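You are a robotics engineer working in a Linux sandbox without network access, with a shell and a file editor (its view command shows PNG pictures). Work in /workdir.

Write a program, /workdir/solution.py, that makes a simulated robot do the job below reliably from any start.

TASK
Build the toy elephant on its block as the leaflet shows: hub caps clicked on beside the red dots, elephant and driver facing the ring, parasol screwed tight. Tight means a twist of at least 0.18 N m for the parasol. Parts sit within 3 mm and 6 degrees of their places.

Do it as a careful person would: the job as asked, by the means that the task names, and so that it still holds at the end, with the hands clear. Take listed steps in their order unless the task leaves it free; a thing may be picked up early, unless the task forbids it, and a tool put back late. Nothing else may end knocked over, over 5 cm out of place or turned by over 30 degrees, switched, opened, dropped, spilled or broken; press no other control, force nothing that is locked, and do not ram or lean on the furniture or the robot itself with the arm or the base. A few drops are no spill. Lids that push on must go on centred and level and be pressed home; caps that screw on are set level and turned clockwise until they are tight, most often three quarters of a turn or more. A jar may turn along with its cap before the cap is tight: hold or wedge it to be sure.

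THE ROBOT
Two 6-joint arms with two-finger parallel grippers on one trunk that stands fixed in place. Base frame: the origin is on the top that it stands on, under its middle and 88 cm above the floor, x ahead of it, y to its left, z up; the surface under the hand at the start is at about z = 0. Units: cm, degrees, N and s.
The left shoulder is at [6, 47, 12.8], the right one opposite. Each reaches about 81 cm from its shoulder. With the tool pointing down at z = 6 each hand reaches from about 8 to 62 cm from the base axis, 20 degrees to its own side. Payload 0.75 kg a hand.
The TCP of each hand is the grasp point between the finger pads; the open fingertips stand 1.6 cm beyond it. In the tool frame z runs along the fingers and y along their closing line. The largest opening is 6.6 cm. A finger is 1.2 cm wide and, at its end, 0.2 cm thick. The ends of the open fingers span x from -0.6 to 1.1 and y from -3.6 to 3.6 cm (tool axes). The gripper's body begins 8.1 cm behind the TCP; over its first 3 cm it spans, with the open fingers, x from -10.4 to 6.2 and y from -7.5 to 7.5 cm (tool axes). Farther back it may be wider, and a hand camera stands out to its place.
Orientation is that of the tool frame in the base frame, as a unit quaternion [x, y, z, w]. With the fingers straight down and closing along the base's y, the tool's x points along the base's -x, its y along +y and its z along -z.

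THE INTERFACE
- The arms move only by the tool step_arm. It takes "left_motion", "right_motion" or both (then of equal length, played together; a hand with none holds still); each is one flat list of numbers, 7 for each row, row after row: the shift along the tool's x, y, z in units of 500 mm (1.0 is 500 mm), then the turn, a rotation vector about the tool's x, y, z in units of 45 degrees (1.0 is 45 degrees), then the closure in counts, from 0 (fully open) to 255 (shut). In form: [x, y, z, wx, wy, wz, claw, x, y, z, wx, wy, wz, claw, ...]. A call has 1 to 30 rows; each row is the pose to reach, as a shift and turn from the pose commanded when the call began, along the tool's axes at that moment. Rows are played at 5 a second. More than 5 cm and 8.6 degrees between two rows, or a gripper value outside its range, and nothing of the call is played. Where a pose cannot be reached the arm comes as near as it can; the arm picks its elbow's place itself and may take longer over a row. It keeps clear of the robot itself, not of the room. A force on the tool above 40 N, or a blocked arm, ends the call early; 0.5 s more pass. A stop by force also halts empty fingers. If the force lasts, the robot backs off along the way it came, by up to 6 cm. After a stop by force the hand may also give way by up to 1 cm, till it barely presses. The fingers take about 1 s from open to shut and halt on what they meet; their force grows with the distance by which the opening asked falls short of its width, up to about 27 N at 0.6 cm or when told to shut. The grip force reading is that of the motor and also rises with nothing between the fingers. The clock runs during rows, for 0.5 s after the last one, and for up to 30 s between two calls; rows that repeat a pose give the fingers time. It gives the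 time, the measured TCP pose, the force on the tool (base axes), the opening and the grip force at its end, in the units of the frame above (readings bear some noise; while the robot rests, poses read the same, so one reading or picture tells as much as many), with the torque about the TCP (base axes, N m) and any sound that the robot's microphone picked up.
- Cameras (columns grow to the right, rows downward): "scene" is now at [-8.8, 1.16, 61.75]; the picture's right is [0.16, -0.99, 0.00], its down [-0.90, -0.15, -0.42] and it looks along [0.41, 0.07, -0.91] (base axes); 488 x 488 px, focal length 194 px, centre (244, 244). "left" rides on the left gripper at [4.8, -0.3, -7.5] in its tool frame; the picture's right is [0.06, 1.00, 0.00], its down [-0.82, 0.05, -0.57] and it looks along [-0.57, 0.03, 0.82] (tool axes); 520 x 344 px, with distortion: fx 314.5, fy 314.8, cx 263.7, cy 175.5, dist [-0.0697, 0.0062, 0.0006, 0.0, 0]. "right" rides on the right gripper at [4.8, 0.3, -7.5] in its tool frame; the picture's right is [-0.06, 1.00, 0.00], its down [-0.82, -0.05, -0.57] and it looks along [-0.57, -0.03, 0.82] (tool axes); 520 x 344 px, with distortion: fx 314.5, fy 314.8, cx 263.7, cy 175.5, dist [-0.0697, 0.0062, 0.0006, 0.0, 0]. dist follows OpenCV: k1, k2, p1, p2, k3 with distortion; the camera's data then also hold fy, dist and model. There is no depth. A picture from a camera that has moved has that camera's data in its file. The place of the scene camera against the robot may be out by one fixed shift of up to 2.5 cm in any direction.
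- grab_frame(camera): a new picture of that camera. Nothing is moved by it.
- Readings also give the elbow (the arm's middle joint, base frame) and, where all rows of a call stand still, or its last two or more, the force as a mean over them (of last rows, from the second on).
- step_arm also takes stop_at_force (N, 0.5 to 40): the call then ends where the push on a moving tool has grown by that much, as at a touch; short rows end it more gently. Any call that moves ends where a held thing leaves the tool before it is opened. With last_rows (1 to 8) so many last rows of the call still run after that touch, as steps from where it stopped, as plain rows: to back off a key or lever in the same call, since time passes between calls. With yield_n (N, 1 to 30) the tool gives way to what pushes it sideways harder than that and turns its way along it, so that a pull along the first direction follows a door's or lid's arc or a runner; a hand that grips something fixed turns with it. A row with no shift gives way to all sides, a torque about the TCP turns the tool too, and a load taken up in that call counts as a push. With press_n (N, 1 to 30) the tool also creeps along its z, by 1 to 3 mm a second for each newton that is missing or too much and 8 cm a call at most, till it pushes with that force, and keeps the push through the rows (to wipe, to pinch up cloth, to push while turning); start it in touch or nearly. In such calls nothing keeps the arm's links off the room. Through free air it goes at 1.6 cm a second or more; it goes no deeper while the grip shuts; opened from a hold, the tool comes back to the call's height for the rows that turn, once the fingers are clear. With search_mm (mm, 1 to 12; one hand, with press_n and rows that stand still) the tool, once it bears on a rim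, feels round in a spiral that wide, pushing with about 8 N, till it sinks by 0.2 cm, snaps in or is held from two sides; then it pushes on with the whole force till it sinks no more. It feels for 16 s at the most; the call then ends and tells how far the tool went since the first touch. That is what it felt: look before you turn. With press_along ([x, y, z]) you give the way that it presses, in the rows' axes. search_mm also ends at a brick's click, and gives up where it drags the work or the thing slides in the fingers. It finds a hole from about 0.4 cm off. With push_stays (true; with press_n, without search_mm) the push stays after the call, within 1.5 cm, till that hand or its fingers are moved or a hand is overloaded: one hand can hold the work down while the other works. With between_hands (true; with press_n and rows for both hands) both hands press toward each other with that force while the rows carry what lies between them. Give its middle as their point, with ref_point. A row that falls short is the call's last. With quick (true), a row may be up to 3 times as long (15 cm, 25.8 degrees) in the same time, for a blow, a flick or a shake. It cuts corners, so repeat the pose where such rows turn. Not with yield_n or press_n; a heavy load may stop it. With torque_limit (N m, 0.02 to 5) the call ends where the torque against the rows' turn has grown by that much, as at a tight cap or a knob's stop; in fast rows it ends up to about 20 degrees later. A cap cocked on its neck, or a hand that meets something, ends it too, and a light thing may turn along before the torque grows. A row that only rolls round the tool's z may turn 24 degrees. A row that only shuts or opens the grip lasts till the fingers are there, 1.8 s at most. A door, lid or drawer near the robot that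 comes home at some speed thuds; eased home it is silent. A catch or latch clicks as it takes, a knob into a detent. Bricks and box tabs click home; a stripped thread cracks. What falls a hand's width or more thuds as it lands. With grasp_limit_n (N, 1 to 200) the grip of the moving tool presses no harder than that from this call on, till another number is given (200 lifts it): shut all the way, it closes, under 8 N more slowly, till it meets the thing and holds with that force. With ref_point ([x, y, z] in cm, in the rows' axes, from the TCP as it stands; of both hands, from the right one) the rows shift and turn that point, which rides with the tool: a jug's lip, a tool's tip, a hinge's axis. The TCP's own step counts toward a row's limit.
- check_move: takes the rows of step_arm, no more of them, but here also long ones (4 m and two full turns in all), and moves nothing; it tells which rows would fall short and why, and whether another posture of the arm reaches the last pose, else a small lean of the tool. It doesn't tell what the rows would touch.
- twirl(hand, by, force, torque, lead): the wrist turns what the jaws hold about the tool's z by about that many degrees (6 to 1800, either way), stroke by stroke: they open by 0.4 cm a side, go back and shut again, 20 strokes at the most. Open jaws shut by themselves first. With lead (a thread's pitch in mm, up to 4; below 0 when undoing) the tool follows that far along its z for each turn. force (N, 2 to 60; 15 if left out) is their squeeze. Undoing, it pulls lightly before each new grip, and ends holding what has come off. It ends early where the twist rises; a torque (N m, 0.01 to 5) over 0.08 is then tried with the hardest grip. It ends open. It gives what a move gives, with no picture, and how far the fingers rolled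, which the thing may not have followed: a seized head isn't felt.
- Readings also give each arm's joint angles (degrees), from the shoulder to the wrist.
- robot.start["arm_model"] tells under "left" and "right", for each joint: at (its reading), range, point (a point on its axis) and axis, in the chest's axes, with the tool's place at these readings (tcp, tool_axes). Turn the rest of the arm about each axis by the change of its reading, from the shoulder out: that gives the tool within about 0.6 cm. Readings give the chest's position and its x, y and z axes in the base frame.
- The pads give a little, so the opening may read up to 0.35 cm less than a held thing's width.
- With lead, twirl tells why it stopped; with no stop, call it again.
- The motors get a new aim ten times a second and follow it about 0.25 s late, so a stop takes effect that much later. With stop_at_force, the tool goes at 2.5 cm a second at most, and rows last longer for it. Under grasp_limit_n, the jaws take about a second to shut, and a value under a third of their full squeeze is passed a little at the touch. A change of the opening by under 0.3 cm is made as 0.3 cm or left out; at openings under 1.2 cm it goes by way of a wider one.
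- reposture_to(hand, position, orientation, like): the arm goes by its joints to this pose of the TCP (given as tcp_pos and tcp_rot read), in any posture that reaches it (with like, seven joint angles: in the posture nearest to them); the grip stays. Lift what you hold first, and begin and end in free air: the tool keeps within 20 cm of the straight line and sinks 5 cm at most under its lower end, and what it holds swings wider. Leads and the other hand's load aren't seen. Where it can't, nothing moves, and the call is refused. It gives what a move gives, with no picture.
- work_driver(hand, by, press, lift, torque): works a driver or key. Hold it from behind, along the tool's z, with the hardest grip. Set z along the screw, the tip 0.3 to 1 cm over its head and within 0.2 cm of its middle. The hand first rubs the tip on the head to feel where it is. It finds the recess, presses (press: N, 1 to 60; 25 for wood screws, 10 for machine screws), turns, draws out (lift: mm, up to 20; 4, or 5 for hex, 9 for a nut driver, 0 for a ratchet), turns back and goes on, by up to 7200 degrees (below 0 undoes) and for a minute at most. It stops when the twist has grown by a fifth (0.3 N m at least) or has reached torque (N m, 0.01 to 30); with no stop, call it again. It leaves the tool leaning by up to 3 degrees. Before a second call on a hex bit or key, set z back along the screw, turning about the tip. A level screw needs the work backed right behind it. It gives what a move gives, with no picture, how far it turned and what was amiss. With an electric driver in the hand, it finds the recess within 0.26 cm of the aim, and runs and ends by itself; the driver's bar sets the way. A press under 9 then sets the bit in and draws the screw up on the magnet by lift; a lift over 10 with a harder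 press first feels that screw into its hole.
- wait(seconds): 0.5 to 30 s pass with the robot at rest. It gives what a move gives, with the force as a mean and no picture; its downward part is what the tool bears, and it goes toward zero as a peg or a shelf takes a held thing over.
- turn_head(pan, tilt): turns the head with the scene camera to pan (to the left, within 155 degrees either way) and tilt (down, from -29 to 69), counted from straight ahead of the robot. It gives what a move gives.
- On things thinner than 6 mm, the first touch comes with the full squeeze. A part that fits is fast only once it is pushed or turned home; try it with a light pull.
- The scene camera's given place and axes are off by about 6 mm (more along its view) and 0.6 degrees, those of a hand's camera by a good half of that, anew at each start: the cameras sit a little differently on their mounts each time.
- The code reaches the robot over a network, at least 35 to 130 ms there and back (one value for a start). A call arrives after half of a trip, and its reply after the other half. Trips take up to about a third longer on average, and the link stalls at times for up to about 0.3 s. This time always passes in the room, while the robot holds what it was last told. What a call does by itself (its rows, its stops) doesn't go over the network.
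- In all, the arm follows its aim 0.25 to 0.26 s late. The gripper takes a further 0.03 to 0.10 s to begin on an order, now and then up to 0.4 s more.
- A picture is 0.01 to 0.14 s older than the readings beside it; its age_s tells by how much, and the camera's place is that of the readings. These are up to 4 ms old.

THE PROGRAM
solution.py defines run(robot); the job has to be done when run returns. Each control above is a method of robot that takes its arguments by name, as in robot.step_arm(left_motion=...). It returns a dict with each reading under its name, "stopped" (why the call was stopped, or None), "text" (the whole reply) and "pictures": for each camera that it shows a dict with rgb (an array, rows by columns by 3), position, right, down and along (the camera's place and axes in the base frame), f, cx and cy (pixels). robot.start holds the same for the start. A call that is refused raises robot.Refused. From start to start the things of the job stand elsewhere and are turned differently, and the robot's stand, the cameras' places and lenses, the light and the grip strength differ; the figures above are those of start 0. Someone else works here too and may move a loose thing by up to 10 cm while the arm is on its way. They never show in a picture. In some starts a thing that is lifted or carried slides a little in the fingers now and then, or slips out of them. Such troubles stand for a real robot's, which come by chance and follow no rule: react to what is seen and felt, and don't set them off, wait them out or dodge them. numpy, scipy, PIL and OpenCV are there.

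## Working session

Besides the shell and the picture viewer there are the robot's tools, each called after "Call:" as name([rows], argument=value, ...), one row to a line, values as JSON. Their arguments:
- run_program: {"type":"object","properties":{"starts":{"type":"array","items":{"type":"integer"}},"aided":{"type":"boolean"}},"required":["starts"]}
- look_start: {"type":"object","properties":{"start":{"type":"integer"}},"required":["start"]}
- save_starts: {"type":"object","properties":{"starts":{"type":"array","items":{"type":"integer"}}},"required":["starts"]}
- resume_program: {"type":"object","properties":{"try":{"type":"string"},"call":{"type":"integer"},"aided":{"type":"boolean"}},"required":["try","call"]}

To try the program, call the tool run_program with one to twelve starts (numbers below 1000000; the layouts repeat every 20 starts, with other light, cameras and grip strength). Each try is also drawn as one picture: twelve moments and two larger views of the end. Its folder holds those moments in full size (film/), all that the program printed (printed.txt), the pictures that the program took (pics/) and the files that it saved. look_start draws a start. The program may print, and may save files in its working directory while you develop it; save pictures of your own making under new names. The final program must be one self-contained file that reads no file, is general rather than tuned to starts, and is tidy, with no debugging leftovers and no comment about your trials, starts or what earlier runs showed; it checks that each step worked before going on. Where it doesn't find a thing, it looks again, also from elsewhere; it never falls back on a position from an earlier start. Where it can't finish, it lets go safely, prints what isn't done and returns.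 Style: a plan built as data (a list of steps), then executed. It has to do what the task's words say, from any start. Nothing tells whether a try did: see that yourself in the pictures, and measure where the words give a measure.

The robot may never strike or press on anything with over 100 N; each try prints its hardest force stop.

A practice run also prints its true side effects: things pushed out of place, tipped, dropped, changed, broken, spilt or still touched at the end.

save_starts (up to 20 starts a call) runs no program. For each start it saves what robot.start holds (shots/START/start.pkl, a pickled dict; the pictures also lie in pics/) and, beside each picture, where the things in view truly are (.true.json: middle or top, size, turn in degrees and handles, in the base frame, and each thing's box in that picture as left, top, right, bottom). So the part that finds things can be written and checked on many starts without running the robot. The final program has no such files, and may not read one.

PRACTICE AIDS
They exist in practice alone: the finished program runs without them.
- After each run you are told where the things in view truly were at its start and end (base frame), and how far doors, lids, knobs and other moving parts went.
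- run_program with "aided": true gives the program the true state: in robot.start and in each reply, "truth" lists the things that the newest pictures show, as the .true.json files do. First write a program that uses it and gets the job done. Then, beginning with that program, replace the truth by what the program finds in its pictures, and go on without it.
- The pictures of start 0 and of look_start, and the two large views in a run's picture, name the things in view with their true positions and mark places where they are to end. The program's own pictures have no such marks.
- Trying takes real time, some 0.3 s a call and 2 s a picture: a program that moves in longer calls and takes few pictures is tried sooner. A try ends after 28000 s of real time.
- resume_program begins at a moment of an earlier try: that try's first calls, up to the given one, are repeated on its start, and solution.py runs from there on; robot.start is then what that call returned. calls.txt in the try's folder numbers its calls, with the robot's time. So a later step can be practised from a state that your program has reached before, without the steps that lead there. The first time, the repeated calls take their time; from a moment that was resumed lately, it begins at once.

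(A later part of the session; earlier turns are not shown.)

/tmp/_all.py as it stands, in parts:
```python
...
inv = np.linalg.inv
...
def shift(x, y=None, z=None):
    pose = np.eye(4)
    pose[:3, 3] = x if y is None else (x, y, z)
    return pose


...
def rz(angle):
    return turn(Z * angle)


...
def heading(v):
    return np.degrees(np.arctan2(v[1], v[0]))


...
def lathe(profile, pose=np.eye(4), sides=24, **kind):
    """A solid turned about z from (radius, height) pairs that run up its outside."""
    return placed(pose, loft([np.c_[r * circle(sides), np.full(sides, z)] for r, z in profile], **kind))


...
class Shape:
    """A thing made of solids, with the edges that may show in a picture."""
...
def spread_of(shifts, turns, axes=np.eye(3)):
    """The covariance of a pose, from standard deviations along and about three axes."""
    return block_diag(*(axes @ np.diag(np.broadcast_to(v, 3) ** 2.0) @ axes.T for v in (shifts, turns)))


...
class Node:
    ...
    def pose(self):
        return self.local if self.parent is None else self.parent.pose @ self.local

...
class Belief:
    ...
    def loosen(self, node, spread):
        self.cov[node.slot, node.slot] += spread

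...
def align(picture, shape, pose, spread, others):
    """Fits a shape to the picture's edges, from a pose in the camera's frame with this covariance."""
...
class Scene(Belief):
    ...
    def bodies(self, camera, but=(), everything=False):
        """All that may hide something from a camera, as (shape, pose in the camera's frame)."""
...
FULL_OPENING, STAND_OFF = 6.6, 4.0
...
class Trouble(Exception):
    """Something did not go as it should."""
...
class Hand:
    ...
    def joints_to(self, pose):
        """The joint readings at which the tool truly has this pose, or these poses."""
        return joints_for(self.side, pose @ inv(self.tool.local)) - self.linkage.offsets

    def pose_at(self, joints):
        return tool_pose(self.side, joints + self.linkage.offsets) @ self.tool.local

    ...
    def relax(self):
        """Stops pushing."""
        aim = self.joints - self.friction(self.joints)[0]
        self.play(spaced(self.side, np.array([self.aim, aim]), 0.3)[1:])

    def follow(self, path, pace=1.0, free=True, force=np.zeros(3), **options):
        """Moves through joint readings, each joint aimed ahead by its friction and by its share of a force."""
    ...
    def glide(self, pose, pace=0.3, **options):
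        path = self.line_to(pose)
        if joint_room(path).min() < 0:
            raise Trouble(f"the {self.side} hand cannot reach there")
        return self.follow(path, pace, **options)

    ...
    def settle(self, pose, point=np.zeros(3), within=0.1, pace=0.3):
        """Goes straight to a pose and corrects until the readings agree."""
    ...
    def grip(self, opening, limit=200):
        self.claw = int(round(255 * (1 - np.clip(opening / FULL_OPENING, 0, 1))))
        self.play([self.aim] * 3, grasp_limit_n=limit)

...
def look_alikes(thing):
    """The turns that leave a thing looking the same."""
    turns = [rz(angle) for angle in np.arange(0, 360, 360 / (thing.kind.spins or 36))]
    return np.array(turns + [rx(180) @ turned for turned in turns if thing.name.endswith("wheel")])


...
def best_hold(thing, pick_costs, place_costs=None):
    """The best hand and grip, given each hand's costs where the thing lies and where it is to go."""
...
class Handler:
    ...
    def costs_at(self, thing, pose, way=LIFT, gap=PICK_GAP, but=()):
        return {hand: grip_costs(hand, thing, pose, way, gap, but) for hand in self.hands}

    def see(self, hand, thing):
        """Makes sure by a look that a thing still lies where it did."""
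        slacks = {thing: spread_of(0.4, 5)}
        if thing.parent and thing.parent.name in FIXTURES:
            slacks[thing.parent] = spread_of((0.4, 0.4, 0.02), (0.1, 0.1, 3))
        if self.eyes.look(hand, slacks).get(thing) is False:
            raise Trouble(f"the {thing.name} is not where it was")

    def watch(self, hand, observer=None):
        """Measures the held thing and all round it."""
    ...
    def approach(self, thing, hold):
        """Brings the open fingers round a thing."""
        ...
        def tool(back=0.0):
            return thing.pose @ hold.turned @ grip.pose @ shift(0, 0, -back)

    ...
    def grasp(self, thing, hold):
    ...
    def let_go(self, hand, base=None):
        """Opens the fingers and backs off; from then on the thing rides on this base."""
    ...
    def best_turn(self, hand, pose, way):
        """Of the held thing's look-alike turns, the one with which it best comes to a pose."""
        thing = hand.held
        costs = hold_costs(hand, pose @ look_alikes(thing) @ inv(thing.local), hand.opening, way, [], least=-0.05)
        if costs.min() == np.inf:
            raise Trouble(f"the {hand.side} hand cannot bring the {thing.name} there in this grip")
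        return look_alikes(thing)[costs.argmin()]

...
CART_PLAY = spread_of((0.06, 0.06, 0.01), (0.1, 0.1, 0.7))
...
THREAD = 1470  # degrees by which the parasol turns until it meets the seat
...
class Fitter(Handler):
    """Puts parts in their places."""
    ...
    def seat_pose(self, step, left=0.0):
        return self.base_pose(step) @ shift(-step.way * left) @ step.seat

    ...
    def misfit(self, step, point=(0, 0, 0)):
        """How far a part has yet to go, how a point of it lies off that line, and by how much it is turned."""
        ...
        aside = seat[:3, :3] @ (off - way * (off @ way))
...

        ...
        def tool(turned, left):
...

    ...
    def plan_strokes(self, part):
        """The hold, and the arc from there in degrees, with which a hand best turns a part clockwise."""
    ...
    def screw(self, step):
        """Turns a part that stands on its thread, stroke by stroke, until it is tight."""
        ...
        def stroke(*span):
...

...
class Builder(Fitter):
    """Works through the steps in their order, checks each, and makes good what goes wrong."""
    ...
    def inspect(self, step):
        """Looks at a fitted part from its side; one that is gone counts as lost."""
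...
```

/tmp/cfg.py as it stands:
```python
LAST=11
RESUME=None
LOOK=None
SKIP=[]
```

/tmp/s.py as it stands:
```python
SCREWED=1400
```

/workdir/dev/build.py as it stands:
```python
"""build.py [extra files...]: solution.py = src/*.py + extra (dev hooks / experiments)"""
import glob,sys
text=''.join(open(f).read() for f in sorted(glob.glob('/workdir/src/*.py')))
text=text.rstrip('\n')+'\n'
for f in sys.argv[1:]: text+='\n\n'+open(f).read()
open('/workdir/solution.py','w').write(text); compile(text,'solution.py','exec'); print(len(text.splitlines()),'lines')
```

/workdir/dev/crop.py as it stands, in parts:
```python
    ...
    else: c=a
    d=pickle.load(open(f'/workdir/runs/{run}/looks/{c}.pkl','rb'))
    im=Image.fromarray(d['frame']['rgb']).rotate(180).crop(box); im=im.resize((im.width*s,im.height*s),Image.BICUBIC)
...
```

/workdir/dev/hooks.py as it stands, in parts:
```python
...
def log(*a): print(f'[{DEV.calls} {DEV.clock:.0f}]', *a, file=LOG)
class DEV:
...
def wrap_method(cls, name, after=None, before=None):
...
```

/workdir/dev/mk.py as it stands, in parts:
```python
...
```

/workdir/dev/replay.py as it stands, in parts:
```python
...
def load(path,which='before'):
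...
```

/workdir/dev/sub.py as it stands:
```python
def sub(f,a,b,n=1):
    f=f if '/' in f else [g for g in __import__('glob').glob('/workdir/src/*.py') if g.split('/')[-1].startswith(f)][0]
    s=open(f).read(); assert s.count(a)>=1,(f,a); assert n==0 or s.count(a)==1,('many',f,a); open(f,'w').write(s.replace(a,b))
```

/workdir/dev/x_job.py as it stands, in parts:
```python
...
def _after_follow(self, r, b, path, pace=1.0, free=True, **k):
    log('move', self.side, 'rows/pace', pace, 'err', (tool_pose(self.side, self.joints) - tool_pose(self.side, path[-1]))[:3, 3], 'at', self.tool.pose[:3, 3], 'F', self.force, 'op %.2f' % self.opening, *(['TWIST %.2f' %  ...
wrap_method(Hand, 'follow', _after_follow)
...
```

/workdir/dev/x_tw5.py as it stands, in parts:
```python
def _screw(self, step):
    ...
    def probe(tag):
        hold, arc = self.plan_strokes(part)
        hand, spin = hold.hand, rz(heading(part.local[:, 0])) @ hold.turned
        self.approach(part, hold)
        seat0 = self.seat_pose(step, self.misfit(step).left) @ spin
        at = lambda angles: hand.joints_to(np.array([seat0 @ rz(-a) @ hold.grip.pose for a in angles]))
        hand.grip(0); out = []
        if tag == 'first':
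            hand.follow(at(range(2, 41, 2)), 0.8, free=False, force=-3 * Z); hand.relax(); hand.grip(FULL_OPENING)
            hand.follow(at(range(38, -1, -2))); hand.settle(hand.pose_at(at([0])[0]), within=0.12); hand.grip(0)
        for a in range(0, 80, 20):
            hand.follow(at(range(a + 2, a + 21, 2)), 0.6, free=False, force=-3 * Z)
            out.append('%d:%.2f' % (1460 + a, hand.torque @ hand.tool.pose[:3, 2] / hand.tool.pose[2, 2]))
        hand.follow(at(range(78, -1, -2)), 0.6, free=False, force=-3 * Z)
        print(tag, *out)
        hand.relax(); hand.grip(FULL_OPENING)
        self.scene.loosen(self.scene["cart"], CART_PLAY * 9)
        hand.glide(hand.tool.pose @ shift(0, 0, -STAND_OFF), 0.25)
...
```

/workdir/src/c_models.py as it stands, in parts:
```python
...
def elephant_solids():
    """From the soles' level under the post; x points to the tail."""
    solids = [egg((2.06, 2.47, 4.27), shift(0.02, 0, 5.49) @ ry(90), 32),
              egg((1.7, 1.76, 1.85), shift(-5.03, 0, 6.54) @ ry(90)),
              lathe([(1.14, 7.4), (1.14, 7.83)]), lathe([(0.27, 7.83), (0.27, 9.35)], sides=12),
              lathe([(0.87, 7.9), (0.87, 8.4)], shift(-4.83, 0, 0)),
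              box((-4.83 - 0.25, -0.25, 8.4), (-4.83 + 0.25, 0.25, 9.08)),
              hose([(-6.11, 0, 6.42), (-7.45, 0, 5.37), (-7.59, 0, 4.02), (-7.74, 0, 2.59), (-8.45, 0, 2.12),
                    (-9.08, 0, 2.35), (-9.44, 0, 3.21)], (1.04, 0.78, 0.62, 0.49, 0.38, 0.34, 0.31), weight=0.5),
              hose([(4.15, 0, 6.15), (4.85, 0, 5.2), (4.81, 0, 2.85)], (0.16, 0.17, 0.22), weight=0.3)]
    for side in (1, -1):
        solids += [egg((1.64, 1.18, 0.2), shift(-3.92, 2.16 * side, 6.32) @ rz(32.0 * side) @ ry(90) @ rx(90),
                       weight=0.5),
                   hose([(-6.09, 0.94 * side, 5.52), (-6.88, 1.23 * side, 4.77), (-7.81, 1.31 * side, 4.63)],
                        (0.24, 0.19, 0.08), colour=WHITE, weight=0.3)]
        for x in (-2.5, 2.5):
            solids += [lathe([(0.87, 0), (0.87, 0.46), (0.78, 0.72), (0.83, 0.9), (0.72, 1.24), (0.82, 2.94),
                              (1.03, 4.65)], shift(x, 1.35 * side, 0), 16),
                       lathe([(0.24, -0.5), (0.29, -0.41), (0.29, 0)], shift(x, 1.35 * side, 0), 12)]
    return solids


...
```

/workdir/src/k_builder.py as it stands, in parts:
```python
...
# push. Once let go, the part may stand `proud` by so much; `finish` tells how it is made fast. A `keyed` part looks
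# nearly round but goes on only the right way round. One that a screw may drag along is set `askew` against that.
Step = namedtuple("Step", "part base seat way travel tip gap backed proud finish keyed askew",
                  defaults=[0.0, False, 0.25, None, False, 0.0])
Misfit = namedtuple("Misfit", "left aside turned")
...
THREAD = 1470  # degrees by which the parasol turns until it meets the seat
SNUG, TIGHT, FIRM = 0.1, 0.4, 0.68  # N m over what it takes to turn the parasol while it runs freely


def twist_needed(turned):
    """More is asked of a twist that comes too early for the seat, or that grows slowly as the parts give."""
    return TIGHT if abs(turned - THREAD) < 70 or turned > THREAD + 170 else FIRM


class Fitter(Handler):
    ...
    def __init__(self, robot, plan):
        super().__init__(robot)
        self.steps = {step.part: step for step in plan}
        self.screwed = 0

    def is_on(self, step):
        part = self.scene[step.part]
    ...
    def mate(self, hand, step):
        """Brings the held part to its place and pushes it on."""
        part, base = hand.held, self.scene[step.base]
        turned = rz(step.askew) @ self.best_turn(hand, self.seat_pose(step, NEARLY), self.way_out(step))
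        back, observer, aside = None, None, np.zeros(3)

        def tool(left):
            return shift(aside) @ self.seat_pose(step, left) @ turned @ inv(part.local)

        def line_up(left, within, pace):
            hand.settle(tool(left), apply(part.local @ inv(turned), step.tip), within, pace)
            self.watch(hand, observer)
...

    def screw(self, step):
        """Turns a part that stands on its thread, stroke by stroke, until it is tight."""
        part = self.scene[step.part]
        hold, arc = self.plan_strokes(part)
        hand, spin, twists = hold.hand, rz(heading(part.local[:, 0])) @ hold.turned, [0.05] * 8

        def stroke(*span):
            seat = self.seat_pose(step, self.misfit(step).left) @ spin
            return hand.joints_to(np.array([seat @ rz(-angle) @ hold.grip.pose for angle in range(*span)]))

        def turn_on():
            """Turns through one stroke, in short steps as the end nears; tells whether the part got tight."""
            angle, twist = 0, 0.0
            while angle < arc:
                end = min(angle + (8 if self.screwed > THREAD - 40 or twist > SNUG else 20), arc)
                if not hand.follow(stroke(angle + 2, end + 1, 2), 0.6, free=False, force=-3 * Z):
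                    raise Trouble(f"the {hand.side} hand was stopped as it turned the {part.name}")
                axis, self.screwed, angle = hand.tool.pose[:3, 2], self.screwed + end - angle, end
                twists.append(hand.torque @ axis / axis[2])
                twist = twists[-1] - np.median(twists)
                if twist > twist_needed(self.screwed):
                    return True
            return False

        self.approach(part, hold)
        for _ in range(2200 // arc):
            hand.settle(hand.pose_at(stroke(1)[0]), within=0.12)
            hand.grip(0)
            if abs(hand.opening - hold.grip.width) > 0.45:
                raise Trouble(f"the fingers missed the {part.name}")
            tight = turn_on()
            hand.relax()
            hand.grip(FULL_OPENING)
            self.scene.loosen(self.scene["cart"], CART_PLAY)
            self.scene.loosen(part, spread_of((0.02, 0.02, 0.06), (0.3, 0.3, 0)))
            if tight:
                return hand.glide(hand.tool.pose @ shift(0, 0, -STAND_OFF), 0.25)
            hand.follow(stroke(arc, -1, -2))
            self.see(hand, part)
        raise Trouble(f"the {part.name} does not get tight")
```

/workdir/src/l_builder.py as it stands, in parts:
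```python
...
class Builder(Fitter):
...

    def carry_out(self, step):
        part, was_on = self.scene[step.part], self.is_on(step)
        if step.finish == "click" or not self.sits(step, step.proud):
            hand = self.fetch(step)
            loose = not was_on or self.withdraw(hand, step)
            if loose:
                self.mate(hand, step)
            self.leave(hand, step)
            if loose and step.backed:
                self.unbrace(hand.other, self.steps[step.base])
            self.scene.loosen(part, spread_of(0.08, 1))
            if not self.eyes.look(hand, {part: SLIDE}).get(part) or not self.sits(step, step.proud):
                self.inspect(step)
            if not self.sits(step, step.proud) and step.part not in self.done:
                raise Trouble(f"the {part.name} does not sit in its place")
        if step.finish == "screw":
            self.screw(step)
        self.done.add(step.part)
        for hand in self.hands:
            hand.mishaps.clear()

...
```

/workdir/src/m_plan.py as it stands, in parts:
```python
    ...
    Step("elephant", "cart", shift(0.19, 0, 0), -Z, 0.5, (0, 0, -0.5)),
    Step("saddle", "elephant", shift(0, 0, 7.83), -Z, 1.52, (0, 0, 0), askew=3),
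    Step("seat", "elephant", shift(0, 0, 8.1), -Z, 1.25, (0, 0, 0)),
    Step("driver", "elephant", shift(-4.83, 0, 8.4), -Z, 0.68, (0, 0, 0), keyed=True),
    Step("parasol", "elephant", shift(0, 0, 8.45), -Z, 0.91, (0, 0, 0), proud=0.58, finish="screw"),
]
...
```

```bash
cd /workdir; cat > /tmp/e.py <<'EOF'
exec(open('/workdir/dev/sub.py').read())
sub('k_', '''# nearly round but goes on only the right way round. One that a screw may drag along is set `askew` against that.
Step = namedtuple("Step", "part base seat way travel tip gap backed proud finish keyed askew",
                  defaults=[0.0, False, 0.25, None, False, 0.0])''', '''# nearly round but goes on only the right way round. A screw may drag along the part that it `clamps`.
Step = namedtuple("Step", "part base seat way travel tip gap backed proud finish keyed clamps",
                  defaults=[0.0, False, 0.25, None, False, None])''')
sub('k_', 'turned = rz(step.askew) @ self.best_turn(', 'turned = self.best_turn(')
sub('m_', ', askew=3)', ')')
sub('m_', 'finish="screw"),', 'finish="screw",\n         clamps="saddle"),')
sub('k_', '''        """Turns a part that stands on its thread, stroke by stroke, until it is tight."""''',
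 '''        """Turns a part on its thread until it is tight, or until it has borne on the seat for a while; tells which."""''')
sub('k_', '''        hand, spin, twists = hold.hand, rz(heading(part.local[:, 0])) @ hold.turned, [0.05] * 8
''', '''        hand, spin = hold.hand, rz(heading(part.local[:, 0])) @ hold.turned
        pause = max(THREAD, self.screwed) + PAUSE
''')
sub('k_', '''            while angle < arc:
''', '''            while angle < arc and self.screwed < pause:
''')
sub('k_', '''                twists.append(hand.torque @ axis / axis[2])
                twist = twists[-1] - np.median(twists)
''', '''                self.twists.append(hand.torque @ axis / axis[2])
                twist = self.twists[-1] - np.median([FREE] * 8 + self.twists)
''')
sub('k_', '''        for _ in range(2200 // arc):
''', '''        while True:
''')
sub('k_', '''            if tight:
                return hand.glide(hand.tool.pose @ shift(0, 0, -STAND_OFF), 0.25)
            hand.follow(stroke(arc, -1, -2))
            self.see(hand, part)
        raise Trouble(f"the {part.name} does not get tight")
''', '''            if tight or self.screwed >= pause:
                hand.glide(hand.tool.pose @ shift(0, 0, -STAND_OFF), 0.25)
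                return tight
            hand.follow(stroke(arc, -1, -2))
            self.see(hand, part)

    def turn_back(self, step):
        """Turns a fitted part back into its place; the cart goes along until its play is taken up."""
        part = self.scene[step.part]
        hand = self.grasp(part, best_hold(part, self.costs_at(part, part.pose, 0.1 * Z)))
        for _ in range(8):
            self.watch(hand)
            seat = self.seat_pose(step)
            angle = min((heading((inv(part.pose @ turned) @ seat)[:, 0]) for turned in look_alikes(part)), key=abs)
            if angle < 0.5:
                break
            hand.glide(seat @ rz(min(angle + 1, 5)) @ inv(seat) @ hand.tool.pose, 0.15, free=False)
            self.scene.loosen(self.scene["cart"], CART_PLAY * 16)
        self.let_go(hand, self.scene[step.base])
''')
sub('k_', '''SNUG, TIGHT, FIRM = 0.1, 0.4, 0.68  # N m over what it takes to turn the parasol while it runs freely
''', '''PAUSE = 70  # degrees that it is turned on the seat between two looks at the saddle
FREE = 0.05  # N m that it usually takes to turn the parasol while it runs freely
SNUG, TIGHT, FIRM = 0.1, 0.4, 0.68  # N m over that
''')
sub('k_', '''        self.screwed = 0

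''', '''        self.screwed, self.twists = 0, []

''')
sub('k_', '''        self.screwed = 0
        hand.travel''', '''        self.screwed, self.twists = 0, []
        hand.travel''')
sub('l_', '''            self.screw(step)
''', '''            self.tighten(step)
''')
sub('l_', '''    def carry_out(self, step):''', '''    def tighten(self, step):
        """Screws a part tight, and keeps the part that it clamps from ending dragged round."""
        clamped, tight = self.steps[step.clamps], False
        while not tight:
            if self.screwed > 1.5 * THREAD:
                self.screwed = THREAD
                raise Trouble(f"the {step.part} does not get tight")
            tight = self.screw(step)
            self.scene.loosen(self.scene[clamped.part], spread_of(0.05, (0.5, 0.5, 4)))
            self.inspect(step)
            if self.misfit(clamped).turned > (3.5 if tight else 2):
                self.turn_back(clamped)

    def carry_out(self, step):''')
EOF
python3 /tmp/e.py
cat > dev/x_tw6.py <<'EOF'
_ob = begin
def begin(robot):
    b, k = _ob(robot); b.screwed = SCREWED; b.twists = [BASE] * 60
    return b, k
def _truth(hand):
    G = {}
    for cam in ('scene', hand.side):
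        T = hand.robot.r.grab_frame(camera=cam)['truth']; T = T['things'] if isinstance(T, dict) and 'things' in T else T
        if isinstance(T, dict): T = [t for v in T.values() for t in (v['things'] if isinstance(v, dict) else v)]
        G.update({t['name'].split()[-1]: t for t in T})
    e = G['elephant']['yaw']
    return 'el %d ' % e + ' '.join('%s %d' % (n[:2], (G[n]['yaw'] - e + 180) % 360 - 180) for n in ('saddle', 'seat', 'parasol') if n in G)
def _af(self, r, b, path, pace=1.0, free=True, **k):
    if pace in (0.6, 0.15): print(DEV.job.screwed, 'T%.2f' % (self.torque @ self.tool.pose[:3, 2] / self.tool.pose[2, 2]), 'Mz%.2f' % self.torque[2], _truth(self))
wrap_method(Hand, 'follow', _af)
wrap_method(Fitter, 'turn_back', lambda self, r, b, step: print('turned back', self.misfit(step).turned, _truth(self.hands[1])), lambda self, step: print('turn back', self.misfit(step).turned, _truth(self.hands[1])))
wrap_method(Builder, 'tighten', lambda self, r, b, step: print('tightened', self.misfit(self.steps['saddle']).turned, _truth(self.hands[1])))
Builder.look_over = lambda self: True
EOF
echo 'SCREWED=1440; BASE=0.03' > /tmp/s.py
python3 dev/mk.py 11 resume=048_start105:10:759 /tmp/s.py dev/x_tw6.py; grep -n "STATE 10\|STEP parasol" runs/048_start105/log.txt
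```

```text
2507 lines
resume 048_start105 call 759
698:[497 942] STATE 10
708:[501 952] STEP parasol
```

Call:
resume_program(try="048_start105", call=759, aided=true)

```text
start 105: the program ran to its end; ended at 1890 s after 256 calls; force stops 0; side effects: none; picture: runs/049_start105/film.png
truly, at the start (base frame, cm): wheeled axle middle [15.0, 4.1, 3.0], turned 102.0 degrees; spoked wheel middle [15.8, -14.6, 3.0], turned 25.0 degrees; wheeled axle middle [21.6, 5.5, 3.0], turned 102.0 degrees; spoked wheel middle [22.0, -11.6, 3.0], turned 25.0 degrees; brass elephant middle [46.1, 24.2, 5.0], turned -176.0 degrees; red saddle middle [30.7, 7.5, 1.7], turned 123.0 degrees; round seat middle [35.1, 35.0, 1.0], turned 150.0 degrees; elephant driver middle [36.2, -20.3, 2.0], turned -110.0 degrees; red hub cap middle [18.5, -20.2, 3.0], turned 26.0 degrees; parasol middle [44.3, -37.5, 2.4], turned -167.0 degrees; toy cart middle [36.8, -2.0, 4.7], turned -90.0 degrees; wheel rack middle [20.3, -15.8, 1.2], turned -65.0 degrees; axle rest middle [18.3, 5.0, 1.6], turned -78.0 degrees; parasol block middle [46.6, -27.0, 1.0], turned -90.0 degrees; toy elephant leaflet middle [64.1, -1.0, 13.3], turned -89.0 degrees
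truly, at the end (base frame, cm): wheeled axle middle [33.2, -2.6, 4.3], turned 3.0 degrees; spoked wheel middle [33.4, -5.9, 4.2], turned 3.0 degrees; brass elephant middle [35.5, -2.2, 10.0], turned -86.0 degrees; red saddle middle [38.0, -2.0, 12.0], turned -86.0 degrees; round seat middle [38.0, -2.1, 14.7], turned 13.0 degrees; elephant driver middle [32.7, -2.4, 16.1], turned -86.0 degrees; parasol middle [38.0, -2.0, 17.9], turned 115.0 degrees; parasol block middle [46.6, -27.0, 1.0], turned -90.0 degrees; wheel rack middle [20.4, -15.9, 1.2], turned -64.0 degrees
1440 T0.27 Mz0.22 el -93 sa 2 se 109 pa -2
1448 T0.18 Mz0.13 el -93 sa 2 se 109 pa -10
1456 T0.28 Mz0.17 el -93 sa 2 se 109 pa -18
1464 T0.20 Mz0.14 el -93 sa 2 se 109 pa -26
1472 T0.21 Mz0.14 el -93 sa 2 se 108 pa -34
1480 T0.19 Mz0.12 el -93 sa 2 se 108 pa -42
1488 T0.28 Mz0.17 el -93 sa 1 se 107 pa -50
1496 T0.19 Mz0.19 el -93 sa 1 se 107 pa -58
1504 T0.17 Mz0.21 el -93 sa 1 se 107 pa -66
1512 T0.19 Mz0.23 el -93 sa 0 se 106 pa -74
1520 T0.16 Mz0.30 el -93 sa 0 se 105 pa -82
1528 T0.21 Mz0.31 el -93 sa -1 se 105 pa -90
1536 T0.26 Mz0.37 el -93 sa -1 se 104 pa -94
1540 T0.17 Mz0.32 el -93 sa -2 se 103 pa -101
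1548 T0.16 Mz0.30 el -93 sa -2 se 102 pa -109
1556 T0.22 Mz0.37 el -94 sa -3 se 101 pa -115
1564 T0.37 Mz0.45 el -94 sa -4 se 100 pa -123
1572 T0.39 Mz0.44 el -95 sa -4 se 99 pa -129
1580 T0.53 Mz0.57 el -95 sa -5 se 98 pa -137
1588 T0.58 Mz0.60 el -95 sa -5 se 97 pa -143
1596 T0.71 Mz0.70 el -95 sa -6 se 96 pa -150
1604 T0.87 Mz0.94 el -95 sa -7 se 95 pa -156
turn back 7.673701083309503 el -95 sa -6 se 95 pa -156
Setback: no hand finds a grip on the saddle.
1612 T0.88 Mz0.92 el -95 sa -8 se 93 pa -160
turn back 8.61169294354557 el -95 sa -7 se 94 pa -160
Setback: no hand finds a grip on the saddle.
1620 T0.88 Mz0.95 el -95 sa -8 se 92 pa -162
turn back 9.480090973880955 el -95 sa -8 se 92 pa -163
Setback: no hand finds a grip on the saddle.
1628 T0.78 Mz0.76 el -95 sa -9 se 91 pa -164
turn back 9.26646511650554 el -95 sa -8 se 92 pa -164
Setback: no hand finds a grip on the saddle.
1636 T0.59 Mz0.71 el -95 sa -9 se 91 pa -165
turn back 9.652856278375955 el -94 sa -9 se 90 pa -166
1644 T-0.19 Mz-0.33 el -91 sa -8 se 91 pa -165
1644 T-0.21 Mz-0.40 el -88 sa -7 se 93 pa -164
1644 T-0.25 Mz-0.37 el -86 sa -5 se 94 pa -163
1644 T-0.55 Mz-0.62 el -86 sa -3 se 97 pa -160
1644 T-0.39 Mz-0.42 el -86 sa -1 se 98 pa -159
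1644 T-0.30 Mz-0.34 el -86 sa 0 se 99 pa -159
turned back 1.7453516346308884 el -86 sa 0 se 99 pa -159
tightened 1.7453516346308884 el -86 sa 0 se 99 pa -159
undone [] calls 937
```

```bash
cd /workdir; cat > /tmp/x.py <<'EOF'
def _screw(self, step):
    part = self.scene[step.part]
    hold, arc = self.plan_strokes(part)
    hand, spin = hold.hand, rz(heading(part.local[:, 0])) @ hold.turned
    self.approach(part, hold)
    seat0 = self.seat_pose(step, self.misfit(step).left) @ spin
    at = lambda angles: hand.joints_to(np.array([seat0 @ rz(-a) @ hold.grip.pose for a in angles]))
    def say(): print(self.screwed, 'T%.2f' % (hand.torque @ hand.tool.pose[:3, 2] / hand.tool.pose[2, 2]), 'Mz%.2f' % hand.torque[2], _truth(hand))
    for plan in ([80], [56, 8, 8]):
        hand.grip(0); a = 0
        for d in plan:
            hand.follow(at(range(a + 2, a + d + 1, 2)), 1.25, free=False, force=-3 * Z); a += d; self.screwed += d; say()
        hand.relax(); hand.grip(FULL_OPENING); say()
        hand.follow(at(range(a - 2, -1, -2))); hand.settle(hand.pose_at(at([0])[0]), within=0.12)
    hand.glide(hand.tool.pose @ shift(0, 0, -STAND_OFF), 0.25)
    raise KeyError
Fitter.screw = _screw
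EOF
python3 dev/mk.py 11 resume=048_start105:10:759 /tmp/s.py dev/x_tw6.py /tmp/x.py
```

```text
2526 lines
resume 048_start105 call 759
```

Call:
resume_program(try="048_start105", call=759, aided=true)

```text
start 105: the program ran to its end; ended at 1580 s after 46 calls; force stops 0; side effects: none; picture: runs/050_start105/film.png
truly, at the start (base frame, cm): wheeled axle middle [15.0, 4.1, 3.0], turned 102.0 degrees; spoked wheel middle [15.8, -14.6, 3.0], turned 25.0 degrees; wheeled axle middle [21.6, 5.5, 3.0], turned 102.0 degrees; spoked wheel middle [22.0, -11.6, 3.0], turned 25.0 degrees; brass elephant middle [46.1, 24.2, 5.0], turned -176.0 degrees; red saddle middle [30.7, 7.5, 1.7], turned 123.0 degrees; round seat middle [35.1, 35.0, 1.0], turned 150.0 degrees; elephant driver middle [36.2, -20.3, 2.0], turned -110.0 degrees; red hub cap middle [18.5, -20.2, 3.0], turned 26.0 degrees; parasol middle [44.3, -37.5, 2.4], turned -167.0 degrees; toy cart middle [36.8, -2.0, 4.7], turned -90.0 degrees; wheel rack middle [20.3, -15.8, 1.2], turned -65.0 degrees; axle rest middle [18.3, 5.0, 1.6], turned -78.0 degrees; parasol block middle [46.6, -27.0, 1.0], turned -90.0 degrees; toy elephant leaflet middle [64.1, -1.0, 13.3], turned -89.0 degrees
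truly, at the end (base frame, cm): wheeled axle middle [33.2, -2.2, 4.3], turned -4.0 degrees; wheeled axle middle [42.0, -2.6, 4.3], turned 156.0 degrees; spoked wheel middle [33.0, -5.6, 4.2], turned -4.0 degrees; brass elephant middle [35.5, -1.8, 10.0], turned -95.0 degrees; red saddle middle [38.0, -2.1, 12.0], turned -95.0 degrees; round seat middle [38.1, -2.1, 14.7], turned 10.0 degrees; elephant driver middle [32.7, -1.6, 16.1], turned -95.0 degrees; parasol middle [38.0, -2.0, 17.9], turned 126.0 degrees; toy cart middle [36.8, -1.9, 4.7], turned -94.0 degrees; toy elephant leaflet middle [64.1, -1.0, 13.3], turned -89.0 degrees; axle rest middle [18.3, 5.0, 1.6], turned -78.0 degrees; wheel rack middle [20.4, -15.9, 1.2], turned -64.0 degrees; parasol block middle [46.6, -27.0, 1.0], turned -90.0 degrees
1520 T0.25 Mz0.25 el -93 sa 2 se 108 pa -74
1520 T0.02 Mz0.07 el -93 sa 2 se 108 pa -74
1576 T0.33 Mz0.39 el -94 sa 1 se 107 pa -126
1584 T0.41 Mz0.43 el -94 sa 0 se 106 pa -133
1592 T0.56 Mz0.60 el -95 sa 0 se 105 pa -139
1592 T-0.03 Mz-0.09 el -95 sa 0 se 105 pa -139

  File "solution.py", line 2247, in carry_out
    self.tighten(step)
    ~~~~~~~~~~~~^^^^^^
  File "solution.py", line 2393, in g
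    r = f(self, *a, **k)
  File "solution.py", line 2225, in tighten
    tight = self.screw(step)
  File "solution.py", line 2525, in _screw
    raise KeyError
KeyError
```

```bash
cd /workdir; cat > /tmp/e.py <<'EOF'
exec(open('/workdir/dev/sub.py').read())
s=open('/workdir/src/k_builder.py').read()
i=s.index('    def screw(self, step):')
s=s[:i]+'''    def screw(self, step):
        """Turns a part that stands on its thread, stroke by stroke, until it is tight."""
        part = self.scene[step.part]
        hold, arc = self.plan_strokes(part)
        hand, spin = hold.hand, rz(heading(part.local[:, 0])) @ hold.turned

        def stroke(*span):
            seat = self.seat_pose(step, self.misfit(step).left) @ spin
            return hand.joints_to(np.array([seat @ rz(-angle) @ hold.grip.pose for angle in range(*span)]))

        def twist_missing():
            return twist_needed(self.screwed) - self.twists[-1] + np.median(self.twists)

        def turn_on():
            """Turns through one stroke, in steps that get shorter as the twist grows; tells whether it got tight."""
            angle = 0
            while angle < arc:
                end = min(angle + 2 * int(np.clip(twist_missing() / TWIST_RATE, 8, 28) / 2), arc)
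                if not hand.follow(stroke(angle + 2, end + 1, 2), 1.1, free=False, force=-3 * Z):
                    raise Trouble(f"the {hand.side} hand was stopped as it turned the {part.name}")
                axis, self.screwed, angle = hand.tool.pose[:3, 2], self.screwed + end - angle, end
                self.twists.append(hand.torque @ axis / axis[2])
                if twist_missing() < 0:
                    return True
            return False

        self.approach(part, hold)
        for _ in range(2200 // arc):
            hand.settle(hand.pose_at(stroke(1)[0]), within=0.12)
            hand.grip(0)
            if abs(hand.opening - hold.grip.width) > 0.45:
                raise Trouble(f"the fingers missed the {part.name}")
            tight = turn_on()
            hand.relax()
            hand.grip(FULL_OPENING)
            self.scene.loosen(self.scene["cart"], CART_PLAY)
            self.scene.loosen(part, spread_of((0.02, 0.02, 0.06), (0.3, 0.3, 0)))
            if tight:
                return hand.glide(hand.tool.pose @ shift(0, 0, -STAND_OFF), 0.25)
            hand.follow(stroke(arc, -1, -2))
            self.see(hand, part)
        raise Trouble(f"the {part.name} does not get tight")

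    def turn_back(self, step):
        """Turns a fitted part back into its place, once the cart's play is taken up; tells whether it could."""
        part = self.scene[step.part]
        hold = best_hold(part, self.costs_at(part, part.pose, 0.1 * Z))
        if hold.cost == np.inf:
            return False
        hand = self.grasp(part, hold)
        for _ in range(8):
            self.watch(hand)
            seat = self.seat_pose(step)
            angle = min((heading((inv(part.pose @ turned) @ seat)[:, 0]) for turned in look_alikes(part)), key=abs)
            if abs(angle) < 1.5:
                break
            hand.glide(seat @ rz(np.clip(1.3 * angle, -5, 5)) @ inv(seat) @ hand.tool.pose, 0.15, free=False)
            self.scene.loosen(self.scene["cart"], CART_PLAY * 16)
        self.let_go(hand, self.scene[step.base])
        return True


'''
open('/workdir/src/k_builder.py','w').write(s)
sub('k_', '''PAUSE = 70  # degrees that it is turned on the seat between two looks at the saddle
FREE = 0.05  # N m that it usually takes to turn the parasol while it runs freely
SNUG, TIGHT, FIRM = 0.1, 0.4, 0.68  # N m over that
''', '''FREE_TWISTS = [0.05] * 8  # N m that it is taken to need while it runs freely, until more of that is felt
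TIGHT, FIRM = 0.4, 0.68  # N m over that
TWIST_RATE = 0.015  # N m that a degree adds on the seat
''')
sub('k_', 'TIGHT if abs(turned - THREAD) < 70 or', 'TIGHT if -70 < turned - THREAD < 55 or')
sub('k_', 'self.screwed, self.twists = 0, []', 'self.screwed, self.twists = 0, list(FREE_TWISTS)', 0)
sub('k_', '''A screw may drag along the part that it `clamps`.
Step = namedtuple("Step", "part base seat way travel tip gap backed proud finish keyed clamps",
                  defaults=[0.0, False, 0.25, None, False, None])''', '''A screw may drag along the part that it `clamps`, which
# is therefore set a little `askew`.
Step = namedtuple("Step", "part base seat way travel tip gap backed proud finish keyed clamps askew",
                  defaults=[0.0, False, 0.25, None, False, None, 0.0])''')
sub('k_', 'turned = self.best_turn(hand, self.seat', 'turned = rz(step.askew) @ self.best_turn(hand, self.seat')
sub('m_', 'shift(0, 0, 7.83), -Z, 1.52, (0, 0, 0))', 'shift(0, 0, 7.83), -Z, 1.52, (0, 0, 0), askew=2)')
s=open('/workdir/src/l_builder.py').read()
i=s.index('    def tighten'); j=s.index('    def carry_out')
s=s[:i]+'''    def tighten(self, step):
        """Screws a part tight; if that drags round the part that it clamps, turns that back and tightens anew."""
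        clamped = self.steps[step.clamps]
        self.screw(step)
        self.scene.loosen(self.scene[clamped.part], spread_of(0.05, (0.5, 0.5, 4)))
        self.inspect(step)
        if self.misfit(clamped).turned > 5.5 and self.turn_back(clamped):
            self.screw(step)

'''+s[j:]
open('/workdir/src/l_builder.py','w').write(s)
sub('/workdir/dev/x_job.py',"if pace == 0.6 else []","if pace == 1.1 else []")
sub('/workdir/dev/x_tw6.py',"pace in (0.6, 0.15)","pace in (1.1, 0.15)")
EOF
python3 /tmp/e.py; cat dev/truescene.py; cat dev/tw.py; cat dev/lib.py | head -30
```

```text
exec(open('/workdir/dev/replay.py').read())
def truths(s):
    out={}
    for c in ('scene','left','right'):
        for t in json.load(open(f'/workdir/shots/{s}/pics/000_{c}.true.json'))['things']: out[t['name']]=t
    return out
MAP={'leaflet':('toy elephant leaflet',90),'block':('toy cart',90),'rest':('axle rest',0),'rack':('wheel rack',180),'elephant':('brass elephant',90),'saddle':('red saddle',90),'holder':('parasol block',0),'seat':('round seat',0),'driver':('elephant driver',90),'parasol':('parasol',0)}
def true_scene(sc,s):
    tr=truths(s)
    for n,(k,dy) in MAP.items():
        th=sc[n]
        if k not in tr: print('missing',s,k); t=dict(centre=[tr['toy cart']['centre'][0]+6,-12,2],yaw=0,tilt=0)
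        else: t=tr[k]
        pose=shift(*t['centre'][:2],0)@rz(t['yaw']+dy)@th.resting(Z)
        if n=='block': pose=shift(.83,0,0)@pose
        if n=='parasol':
            if t['tilt']<10: sc.reset(th,sc['holder'],NESTS[n][1],spread_of(.01,.1)); th.found,th.new=True,False; continue
            pose=shift(*t['centre'][:2],0)@rz(t['yaw'])@ry(t['tilt'])@shift(-th.shape.middle); pose=shift(0,0,-apply(pose,th.shape.vertices)[:,2].min())@pose
        sc.reset(th,None,pose,spread_of(.01,.1)); th.found,th.new=True,False
    for n,v in NESTS.items():
        if n!='parasol': sc.reset(sc[n],sc[v[0]],v[1],spread_of(.01,.1)); sc[n].found,sc[n].new=True,False
def layout(s):
    """a world in layout s, from the truth or, where that is incomplete, from a run's own survey"""
    sc,L,R,eyes=world()
    if s in (1,7,13,18):
        fs=[f for f in sorted(glob.glob('/workdir/runs/*/states/surveyed.pkl')) if int(f.split('start')[1].split('/')[0])%20==s]
        if not fs: return None
        thaw(sc,pickle.load(open(fs[-1],'rb'))['scene'])
    else: true_scene(sc,s)
    for h in (L,R): h.linkage.offsets=np.zeros(6); h.tool.local=np.eye(4); h.take_pose(tool_pose(h.side,PARKED)); h.aim=PARKED
    return sc,L,R,eyes
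import sys,re,glob
for pat in sys.argv[1:]:
  for d in sorted(glob.glob(f'/workdir/runs/{pat}*')):
    try: L=open(d+'/log.txt').read().split('\n')
    except Exception: continue
    out=[];last=None
    for l in L:
        m=re.match(r'\[(\d+) \d+\].*TWIST (\S+) Mz (\S+)',l)
        if m:
            c=int(m[1])
            if last and c-last>1: out.append('|')
            out.append('%d'%round(100*float(m[2]))); last=c
    n=len([o for o in out if o!='|'])
    if n: print(d.split('/')[-1],n,' '.join(out))
import sys,os,pickle,json,glob,time
from scipy import ndimage
_src=''.join(open(f).read() for f in sorted(glob.glob('/workdir/src/*.py')))
open('/tmp/_all.py','w').write(_src)
exec(compile(_src,'/tmp/_all.py','exec'))
np.set_printoptions(precision=2,suppress=True,linewidth=180)
from PIL import Image, ImageDraw
sys.path.insert(0,'/workdir/dev')
from sheet import sheet
def overlay(pic,bodies,scale=3,crop=None,hide=(),flip=True,spacing=3):
    im=Image.fromarray(pic.rgb).resize((pic.width*scale,pic.height*scale),Image.BICUBIC); D=ImageDraw.Draw(im)
    allp=[]
    for sh,T in bodies:
        e=visible_edges(pic,sh,T,[b for b in list(bodies)+list(hide) if b[1] is not T],spacing); px=edge_pixels(pic,e,T)[0]
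        for p,o in zip((px+0.5)*scale,e.outline):
            D.ellipse([p[0]-1,p[1]-1,p[0]+.5,p[1]+.5],fill=(255,0,255) if o else (0,255,255))
        allp.append(px)
    if crop:
        P=np.vstack(allp[:1]) if len(allp[0]) else np.array([[260,172]])
        c=(P.min(0)+P.max(0))/2*scale
        im=im.crop((int(c[0]-crop[0]*scale/2),int(c[1]-crop[1]*scale/2),int(c[0]+crop[0]*scale/2),int(c[1]+crop[1]*scale/2)))
    return im.rotate(180) if flip else im
```

```bash
cd /workdir; cat > /tmp/t.py <<'EOF'
exec(open('/workdir/dev/replay.py').read())
import re
post=Shape(lathe([(1.14, 7.4), (1.14, 7.83)]), lathe([(0.27, 7.83), (0.27, 9.35)], sides=12))
ims=[];res=[]
for run in sorted(glob.glob('/workdir/runs/048*')+glob.glob('/workdir/runs/037*')):
    L=open(run+'/log.txt').read()
    seg=L[L.index('STEP elephant'):L.index('DONE saddle')]
    rows=[]
    for c in re.findall(r'\[(\d+) \d+\] look \w+ .*?elephant:0\.[5-9]\d/[2-9]\d\d',seg):
        sc,Lh,Rh,eyes,cam,p,d=load(f'{run}/looks/{c}.pkl','after')
        e=sc['elephant']; pose=inv(cam.pose)@e.pose
        if sc['saddle'].parent is e: continue
        others=sc.bodies(cam,[e])
        # lateral fit of the post only
        fit=align(p,post,pose,spread_of((0.15,0.15,0.01),0.05),others)
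        if fit.points>25 and fit.share>0.5:
            sd=np.sqrt(np.diag(fit.spread))[:2]
            rows.append((fit.change[0],sd[0],fit.change[1],sd[1]))
    r=np.array(rows)
    if len(r): print(run[14:],len(r),'x %.3f y %.3f'%(np.average(r[:,0],weights=r[:,1]**-2),np.average(r[:,2],weights=r[:,3]**-2)), 'sd',r[:,1].min().round(3),r[:,3].min().round(3))
EOF
python3 /tmp/t.py
```

```text
037_start20 1 x 0.103 y -0.043 sd 0.014 0.013
037_start24 1 x 0.107 y 0.007 sd 0.011 0.012
037_start27 1 x -0.038 y -0.016 sd 0.025 0.01
037_start38 1 x 0.065 y -0.012 sd 0.016 0.013
037_start39 8 x 0.024 y -0.009 sd 0.01 0.008
048_start100 2 x 0.137 y -0.010 sd 0.013 0.01
048_start101 10 x 0.001 y -0.007 sd 0.01 0.008
048_start102 1 x -0.058 y -0.000 sd 0.069 0.01
048_start103 2 x 0.031 y -0.010 sd 0.012 0.009
048_start104 6 x 0.155 y 0.000 sd 0.011 0.01
048_start105 6 x 0.142 y 0.003 sd 0.039 0.012
048_start106 1 x -0.208 y -0.075 sd 0.034 0.011
```

```bash
cd /workdir; cat > /tmp/e.py <<'EOF'
exec(open('/workdir/dev/sub.py').read())
sub('c_m', '''From the soles' level under the post; x points to the tail.''', '''From the middle between its soles; x points to the tail.''')
sub('c_m', '''              lathe([(1.14, 7.4), (1.14, 7.83)]), lathe([(0.27, 7.83), (0.27, 9.35)], sides=12),
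''', '''              lathe([(1.14, 7.4), (1.14, 7.83)], shift(0.1, 0, 0)),
              lathe([(0.27, 7.83), (0.27, 9.35)], shift(0.1, 0, 0), 12),
''')
sub('m_', 'shift(0, 0, 7.83)', 'shift(0.1, 0, 7.83)')
sub('m_', 'shift(0, 0, 8.1)', 'shift(0.1, 0, 8.1)')
sub('m_', 'shift(0, 0, 8.45)', 'shift(0.12, 0, 8.45)')
EOF
python3 /tmp/e.py; grep -n "def lathe" -A12 src/b_shapes.py; for s in 107; do awk '/STEP front cap/{f=1} /TROUBLE/{exit} f' runs/048_start$s/log.txt | tail -42 | cut -c1-200; done
```

```text
33:def lathe(profile, pose=np.eye(4), sides=24, **kind):
34-    """A solid turned about z from (radius, height) pairs that run up its outside."""
35-    return placed(pose, loft([np.c_[r * circle(sides), np.full(sides, z)] for r, z in profile], **kind))
36-
37-
38-def ring(radius, thickness, pose):
39-    return lathe(circle(10) * thickness + (radius, 0), pose, closed=True)
40-
41-
42-def prism(outline, low, high, pose=np.eye(4), **kind):
43-    return placed(pose, loft([np.c_[outline, np.full(len(outline), z)] for z in (low, high)], **kind))
44-
45-
[214 394]     tip left 1.66 aside [-0.05 -0.   -0.15] rot [-0.16  0.21  0.04]
[215 397] move right rows/pace 0.15 err [-0.1  -0.02  0.01] at [27.78 -3.54  5.6 ] F [-0.6 -0.8 -1.7] op 1.52
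[216 399] move right rows/pace 0.15 err [ 0.11 -0.01  0.05] at [27.99 -3.52  5.65] F [ 1.7  0.6 -0.2] op 1.52
[217 401] move right rows/pace 0.15 err [-0.12  0.03  0.01] at [27.76 -3.49  5.61] F [ 0.3  0.4 -1.9] op 1.52
[218 403] move right rows/pace 0.15 err [0.06 0.01 0.07] at [27.94 -3.51  5.67] F [3.1 5.5 0.3] op 1.52
[219 403] look right cart:0.58/111 front_axle:0.63/97 block:0.77/73 rear_axle:0.54/23? front_wheel:0.54/164 rest:0.00/0? rear_wheel:0.65/279 front_cap:0.62/121 cpu 0.2
[219 403]     tip left 1.14 aside [0.07 0.   0.05] rot [ 0.09 -0.12 -0.34]
[220 405] move right rows/pace 0.12 err [ 0.02 -0.37 -0.12] at [27.91 -2.98  5.47] F [ -5.6 -20.5   2.1] op 1.50
[221 405] look right cart:0.61/113 front_axle:0.62/93 block:0.78/89 rear_axle:0.57/25 front_wheel:0.55/151 rest:0.00/0? rear_wheel:0.62/313 front_cap:0.66/109 cpu 0.2
[221 405]     tip left 0.66 aside [ 0.02 -0.   -0.03] rot [5.17 0.03 1.08]
[222 408] move right rows/pace 0.12 err [-0.02 -0.09 -0.05] at [27.87 -2.44  5.55] F [ -4.3 -14.1   1. ] op 1.50
[223 408] look right cart:0.66/139 front_axle:0.62/68 block:0.76/103 rear_axle:0.44/25 front_wheel:0.48/124 rear_wheel:0.62/287 front_cap:0.71/109 rest:0.00/10? cpu 0.2
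[223 408]     tip left 0.22 aside [-0.   -0.   -0.03] rot [ 0.89 -0.07  0.45]
[224 410] move right rows/pace 0.12 err [ 0.01 -0.39 -0.01] at [27.92 -2.37  5.54] F [ -7.8 -23.9   3.9] op 1.50
[225 410] look right cart:0.67/139 front_axle:0.64/56 block:0.78/96 rear_axle:0.46/24? front_wheel:0.46/128 rear_wheel:0.62/284 front_cap:0.71/110 cpu 0.2
[225 410]     tip left 0.16 aside [ 0.04 -0.   -0.08] rot [-0.13  0.1  -0.29]
[226 412] move left rows/pace 0.12 err [-0.02  0.03  0.03] at [28.72  8.31  5.18] F [ 0.5 12.8  4.8] op 0.00
[227 414] move right rows/pace 0.12 err [ 0.05 -0.06 -0.01] at [27.95 -2.29  5.55] F [-1.3 -7.9  2.1] op 1.50
[228 414] look right cart:0.65/144 front_axle:0.66/56 block:0.77/104 rear_axle:0.45/24? front_wheel:0.47/125 rear_wheel:0.61/284 front_cap:0.70/110 cpu 0.2
[228 414]     tip left 0.14 aside [ 0.07 -0.   -0.09] rot [ 0.4  -0.14 -0.09]
[229 416] move left rows/pace 0.12 err [-0.1   0.04 -0.08] at [28.64  8.34  5.08] F [-7.2 17.9  2.7] op 0.00
[230 417] move right rows/pace 0.12 err [ 0.06  0.04 -0.07] at [27.95 -2.1   5.53] F [ -7.3 -30.9   0.8] op 1.52
[231 417] look right cart:0.64/140 front_axle:0.68/57 block:0.78/111 rear_axle:0.46/25 front_wheel:0.34/107! rear_wheel:0.59/278 front_cap:0.73/111 cpu 0.2
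[231 417]     tip left 0.10 aside [ 0.05 -0.   -0.09] rot [ 0.97  0.4  -0.53]
[232 419] move left rows/pace 0.12 err [-0.03  0.05 -0.06] at [28.67  8.3   5.1 ] F [-2.  19.6  0.2] op 0.00
[233 421] move right rows/pace 0.12 err [ 0.1  -0.11 -0.01] at [27.99 -2.05  5.57] F [ -8.2 -39.2   2.2] op 1.52
[234 421] look right cart:0.64/139 front_axle:0.67/56 block:0.77/112 rear_axle:0.47/25 front_wheel:0.33/127! rear_wheel:0.61/276 front_cap:0.72/112 cpu 0.2
[234 421]     tip left 0.14 aside [ 0.06  0.   -0.04] rot [0.17 0.71 0.09]
[235 423] move left rows/pace 0.12 err [-0.09  0.03 -0.02] at [28.65  8.3   5.16] F [-6.  25.1 -0.3] op 0.00
[236 424] REPLY step_arm stopped in row 5 (right hand): the force on the tool passed its limit at 40 N (the readings are from after the stop); the commanded pose is now the measured one {'stopped in r
[238 426] move right rows/pace 0.12 err [ 0.14 -0.21 -0.02] at [28.05 -2.12  5.54] F [3.  7.4 2. ] op 1.50
[239 426] look right cart:0.61/135 front_axle:0.70/50 block:0.77/109 rear_axle:0.40/25 front_wheel:0.30/127! rear_wheel:0.58/273 front_cap:0.72/110 cpu 0.2
[239 426]     tip left 0.20 aside [ 0.03 -0.   -0.05] rot [0.13 0.85 0.03]
[240 428] move left rows/pace 0.12 err [-0.01 -0.01 -0.13] at [28.82  8.3   5.03] F [-6.5 31.9  3.4] op 0.00
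[241 429] move right rows/pace 0.12 err [ 0.12 -0.07  0.02] at [28.12 -2.05  5.55] F [ -7.8 -37.8   6.4] op 1.50
[242 429] look right cart:0.61/138 front_axle:0.71/54 block:0.78/115 rear_axle:0.42/24? front_wheel:0.34/129! rear_wheel:0.61/272 front_cap:0.73/112 cpu 0.2
[242 429]     tip left 0.16 aside [ 0.06  0.   -0.02] rot [0.36 0.73 0.18]
[243 431] move left rows/pace 0.12 err [ 0.23  0.22 -0.08] at [29.06  8.51  5.09] F [ 4.6  0.2 -7.2] op 0.00
[244 434] move right rows/pace 0.15 err [ 0.01 -0.05  0.01] at [28.01 -2.98  5.56] F [-3.8 -8.  -3.8] op 1.50
[245 434] look right cart:0.64/109 front_axle:0.60/37 block:0.77/62 rear_axle:0.53/27 front_wheel:0.56/175 rear_wheel:0.61/264 front_cap:0.63/112 driver:0.66/60 cpu 0.2
[245 434]     tip left 1.14 aside [-0.05 -0.    0.02] rot [0.84 0.95 0.08]
[246 436] move right rows/pace 0.2 err [0.06 0.   0.  ] at [28.09 -3.62  5.59] F [-0.3 -3.2 -3. ] op 1.50
```

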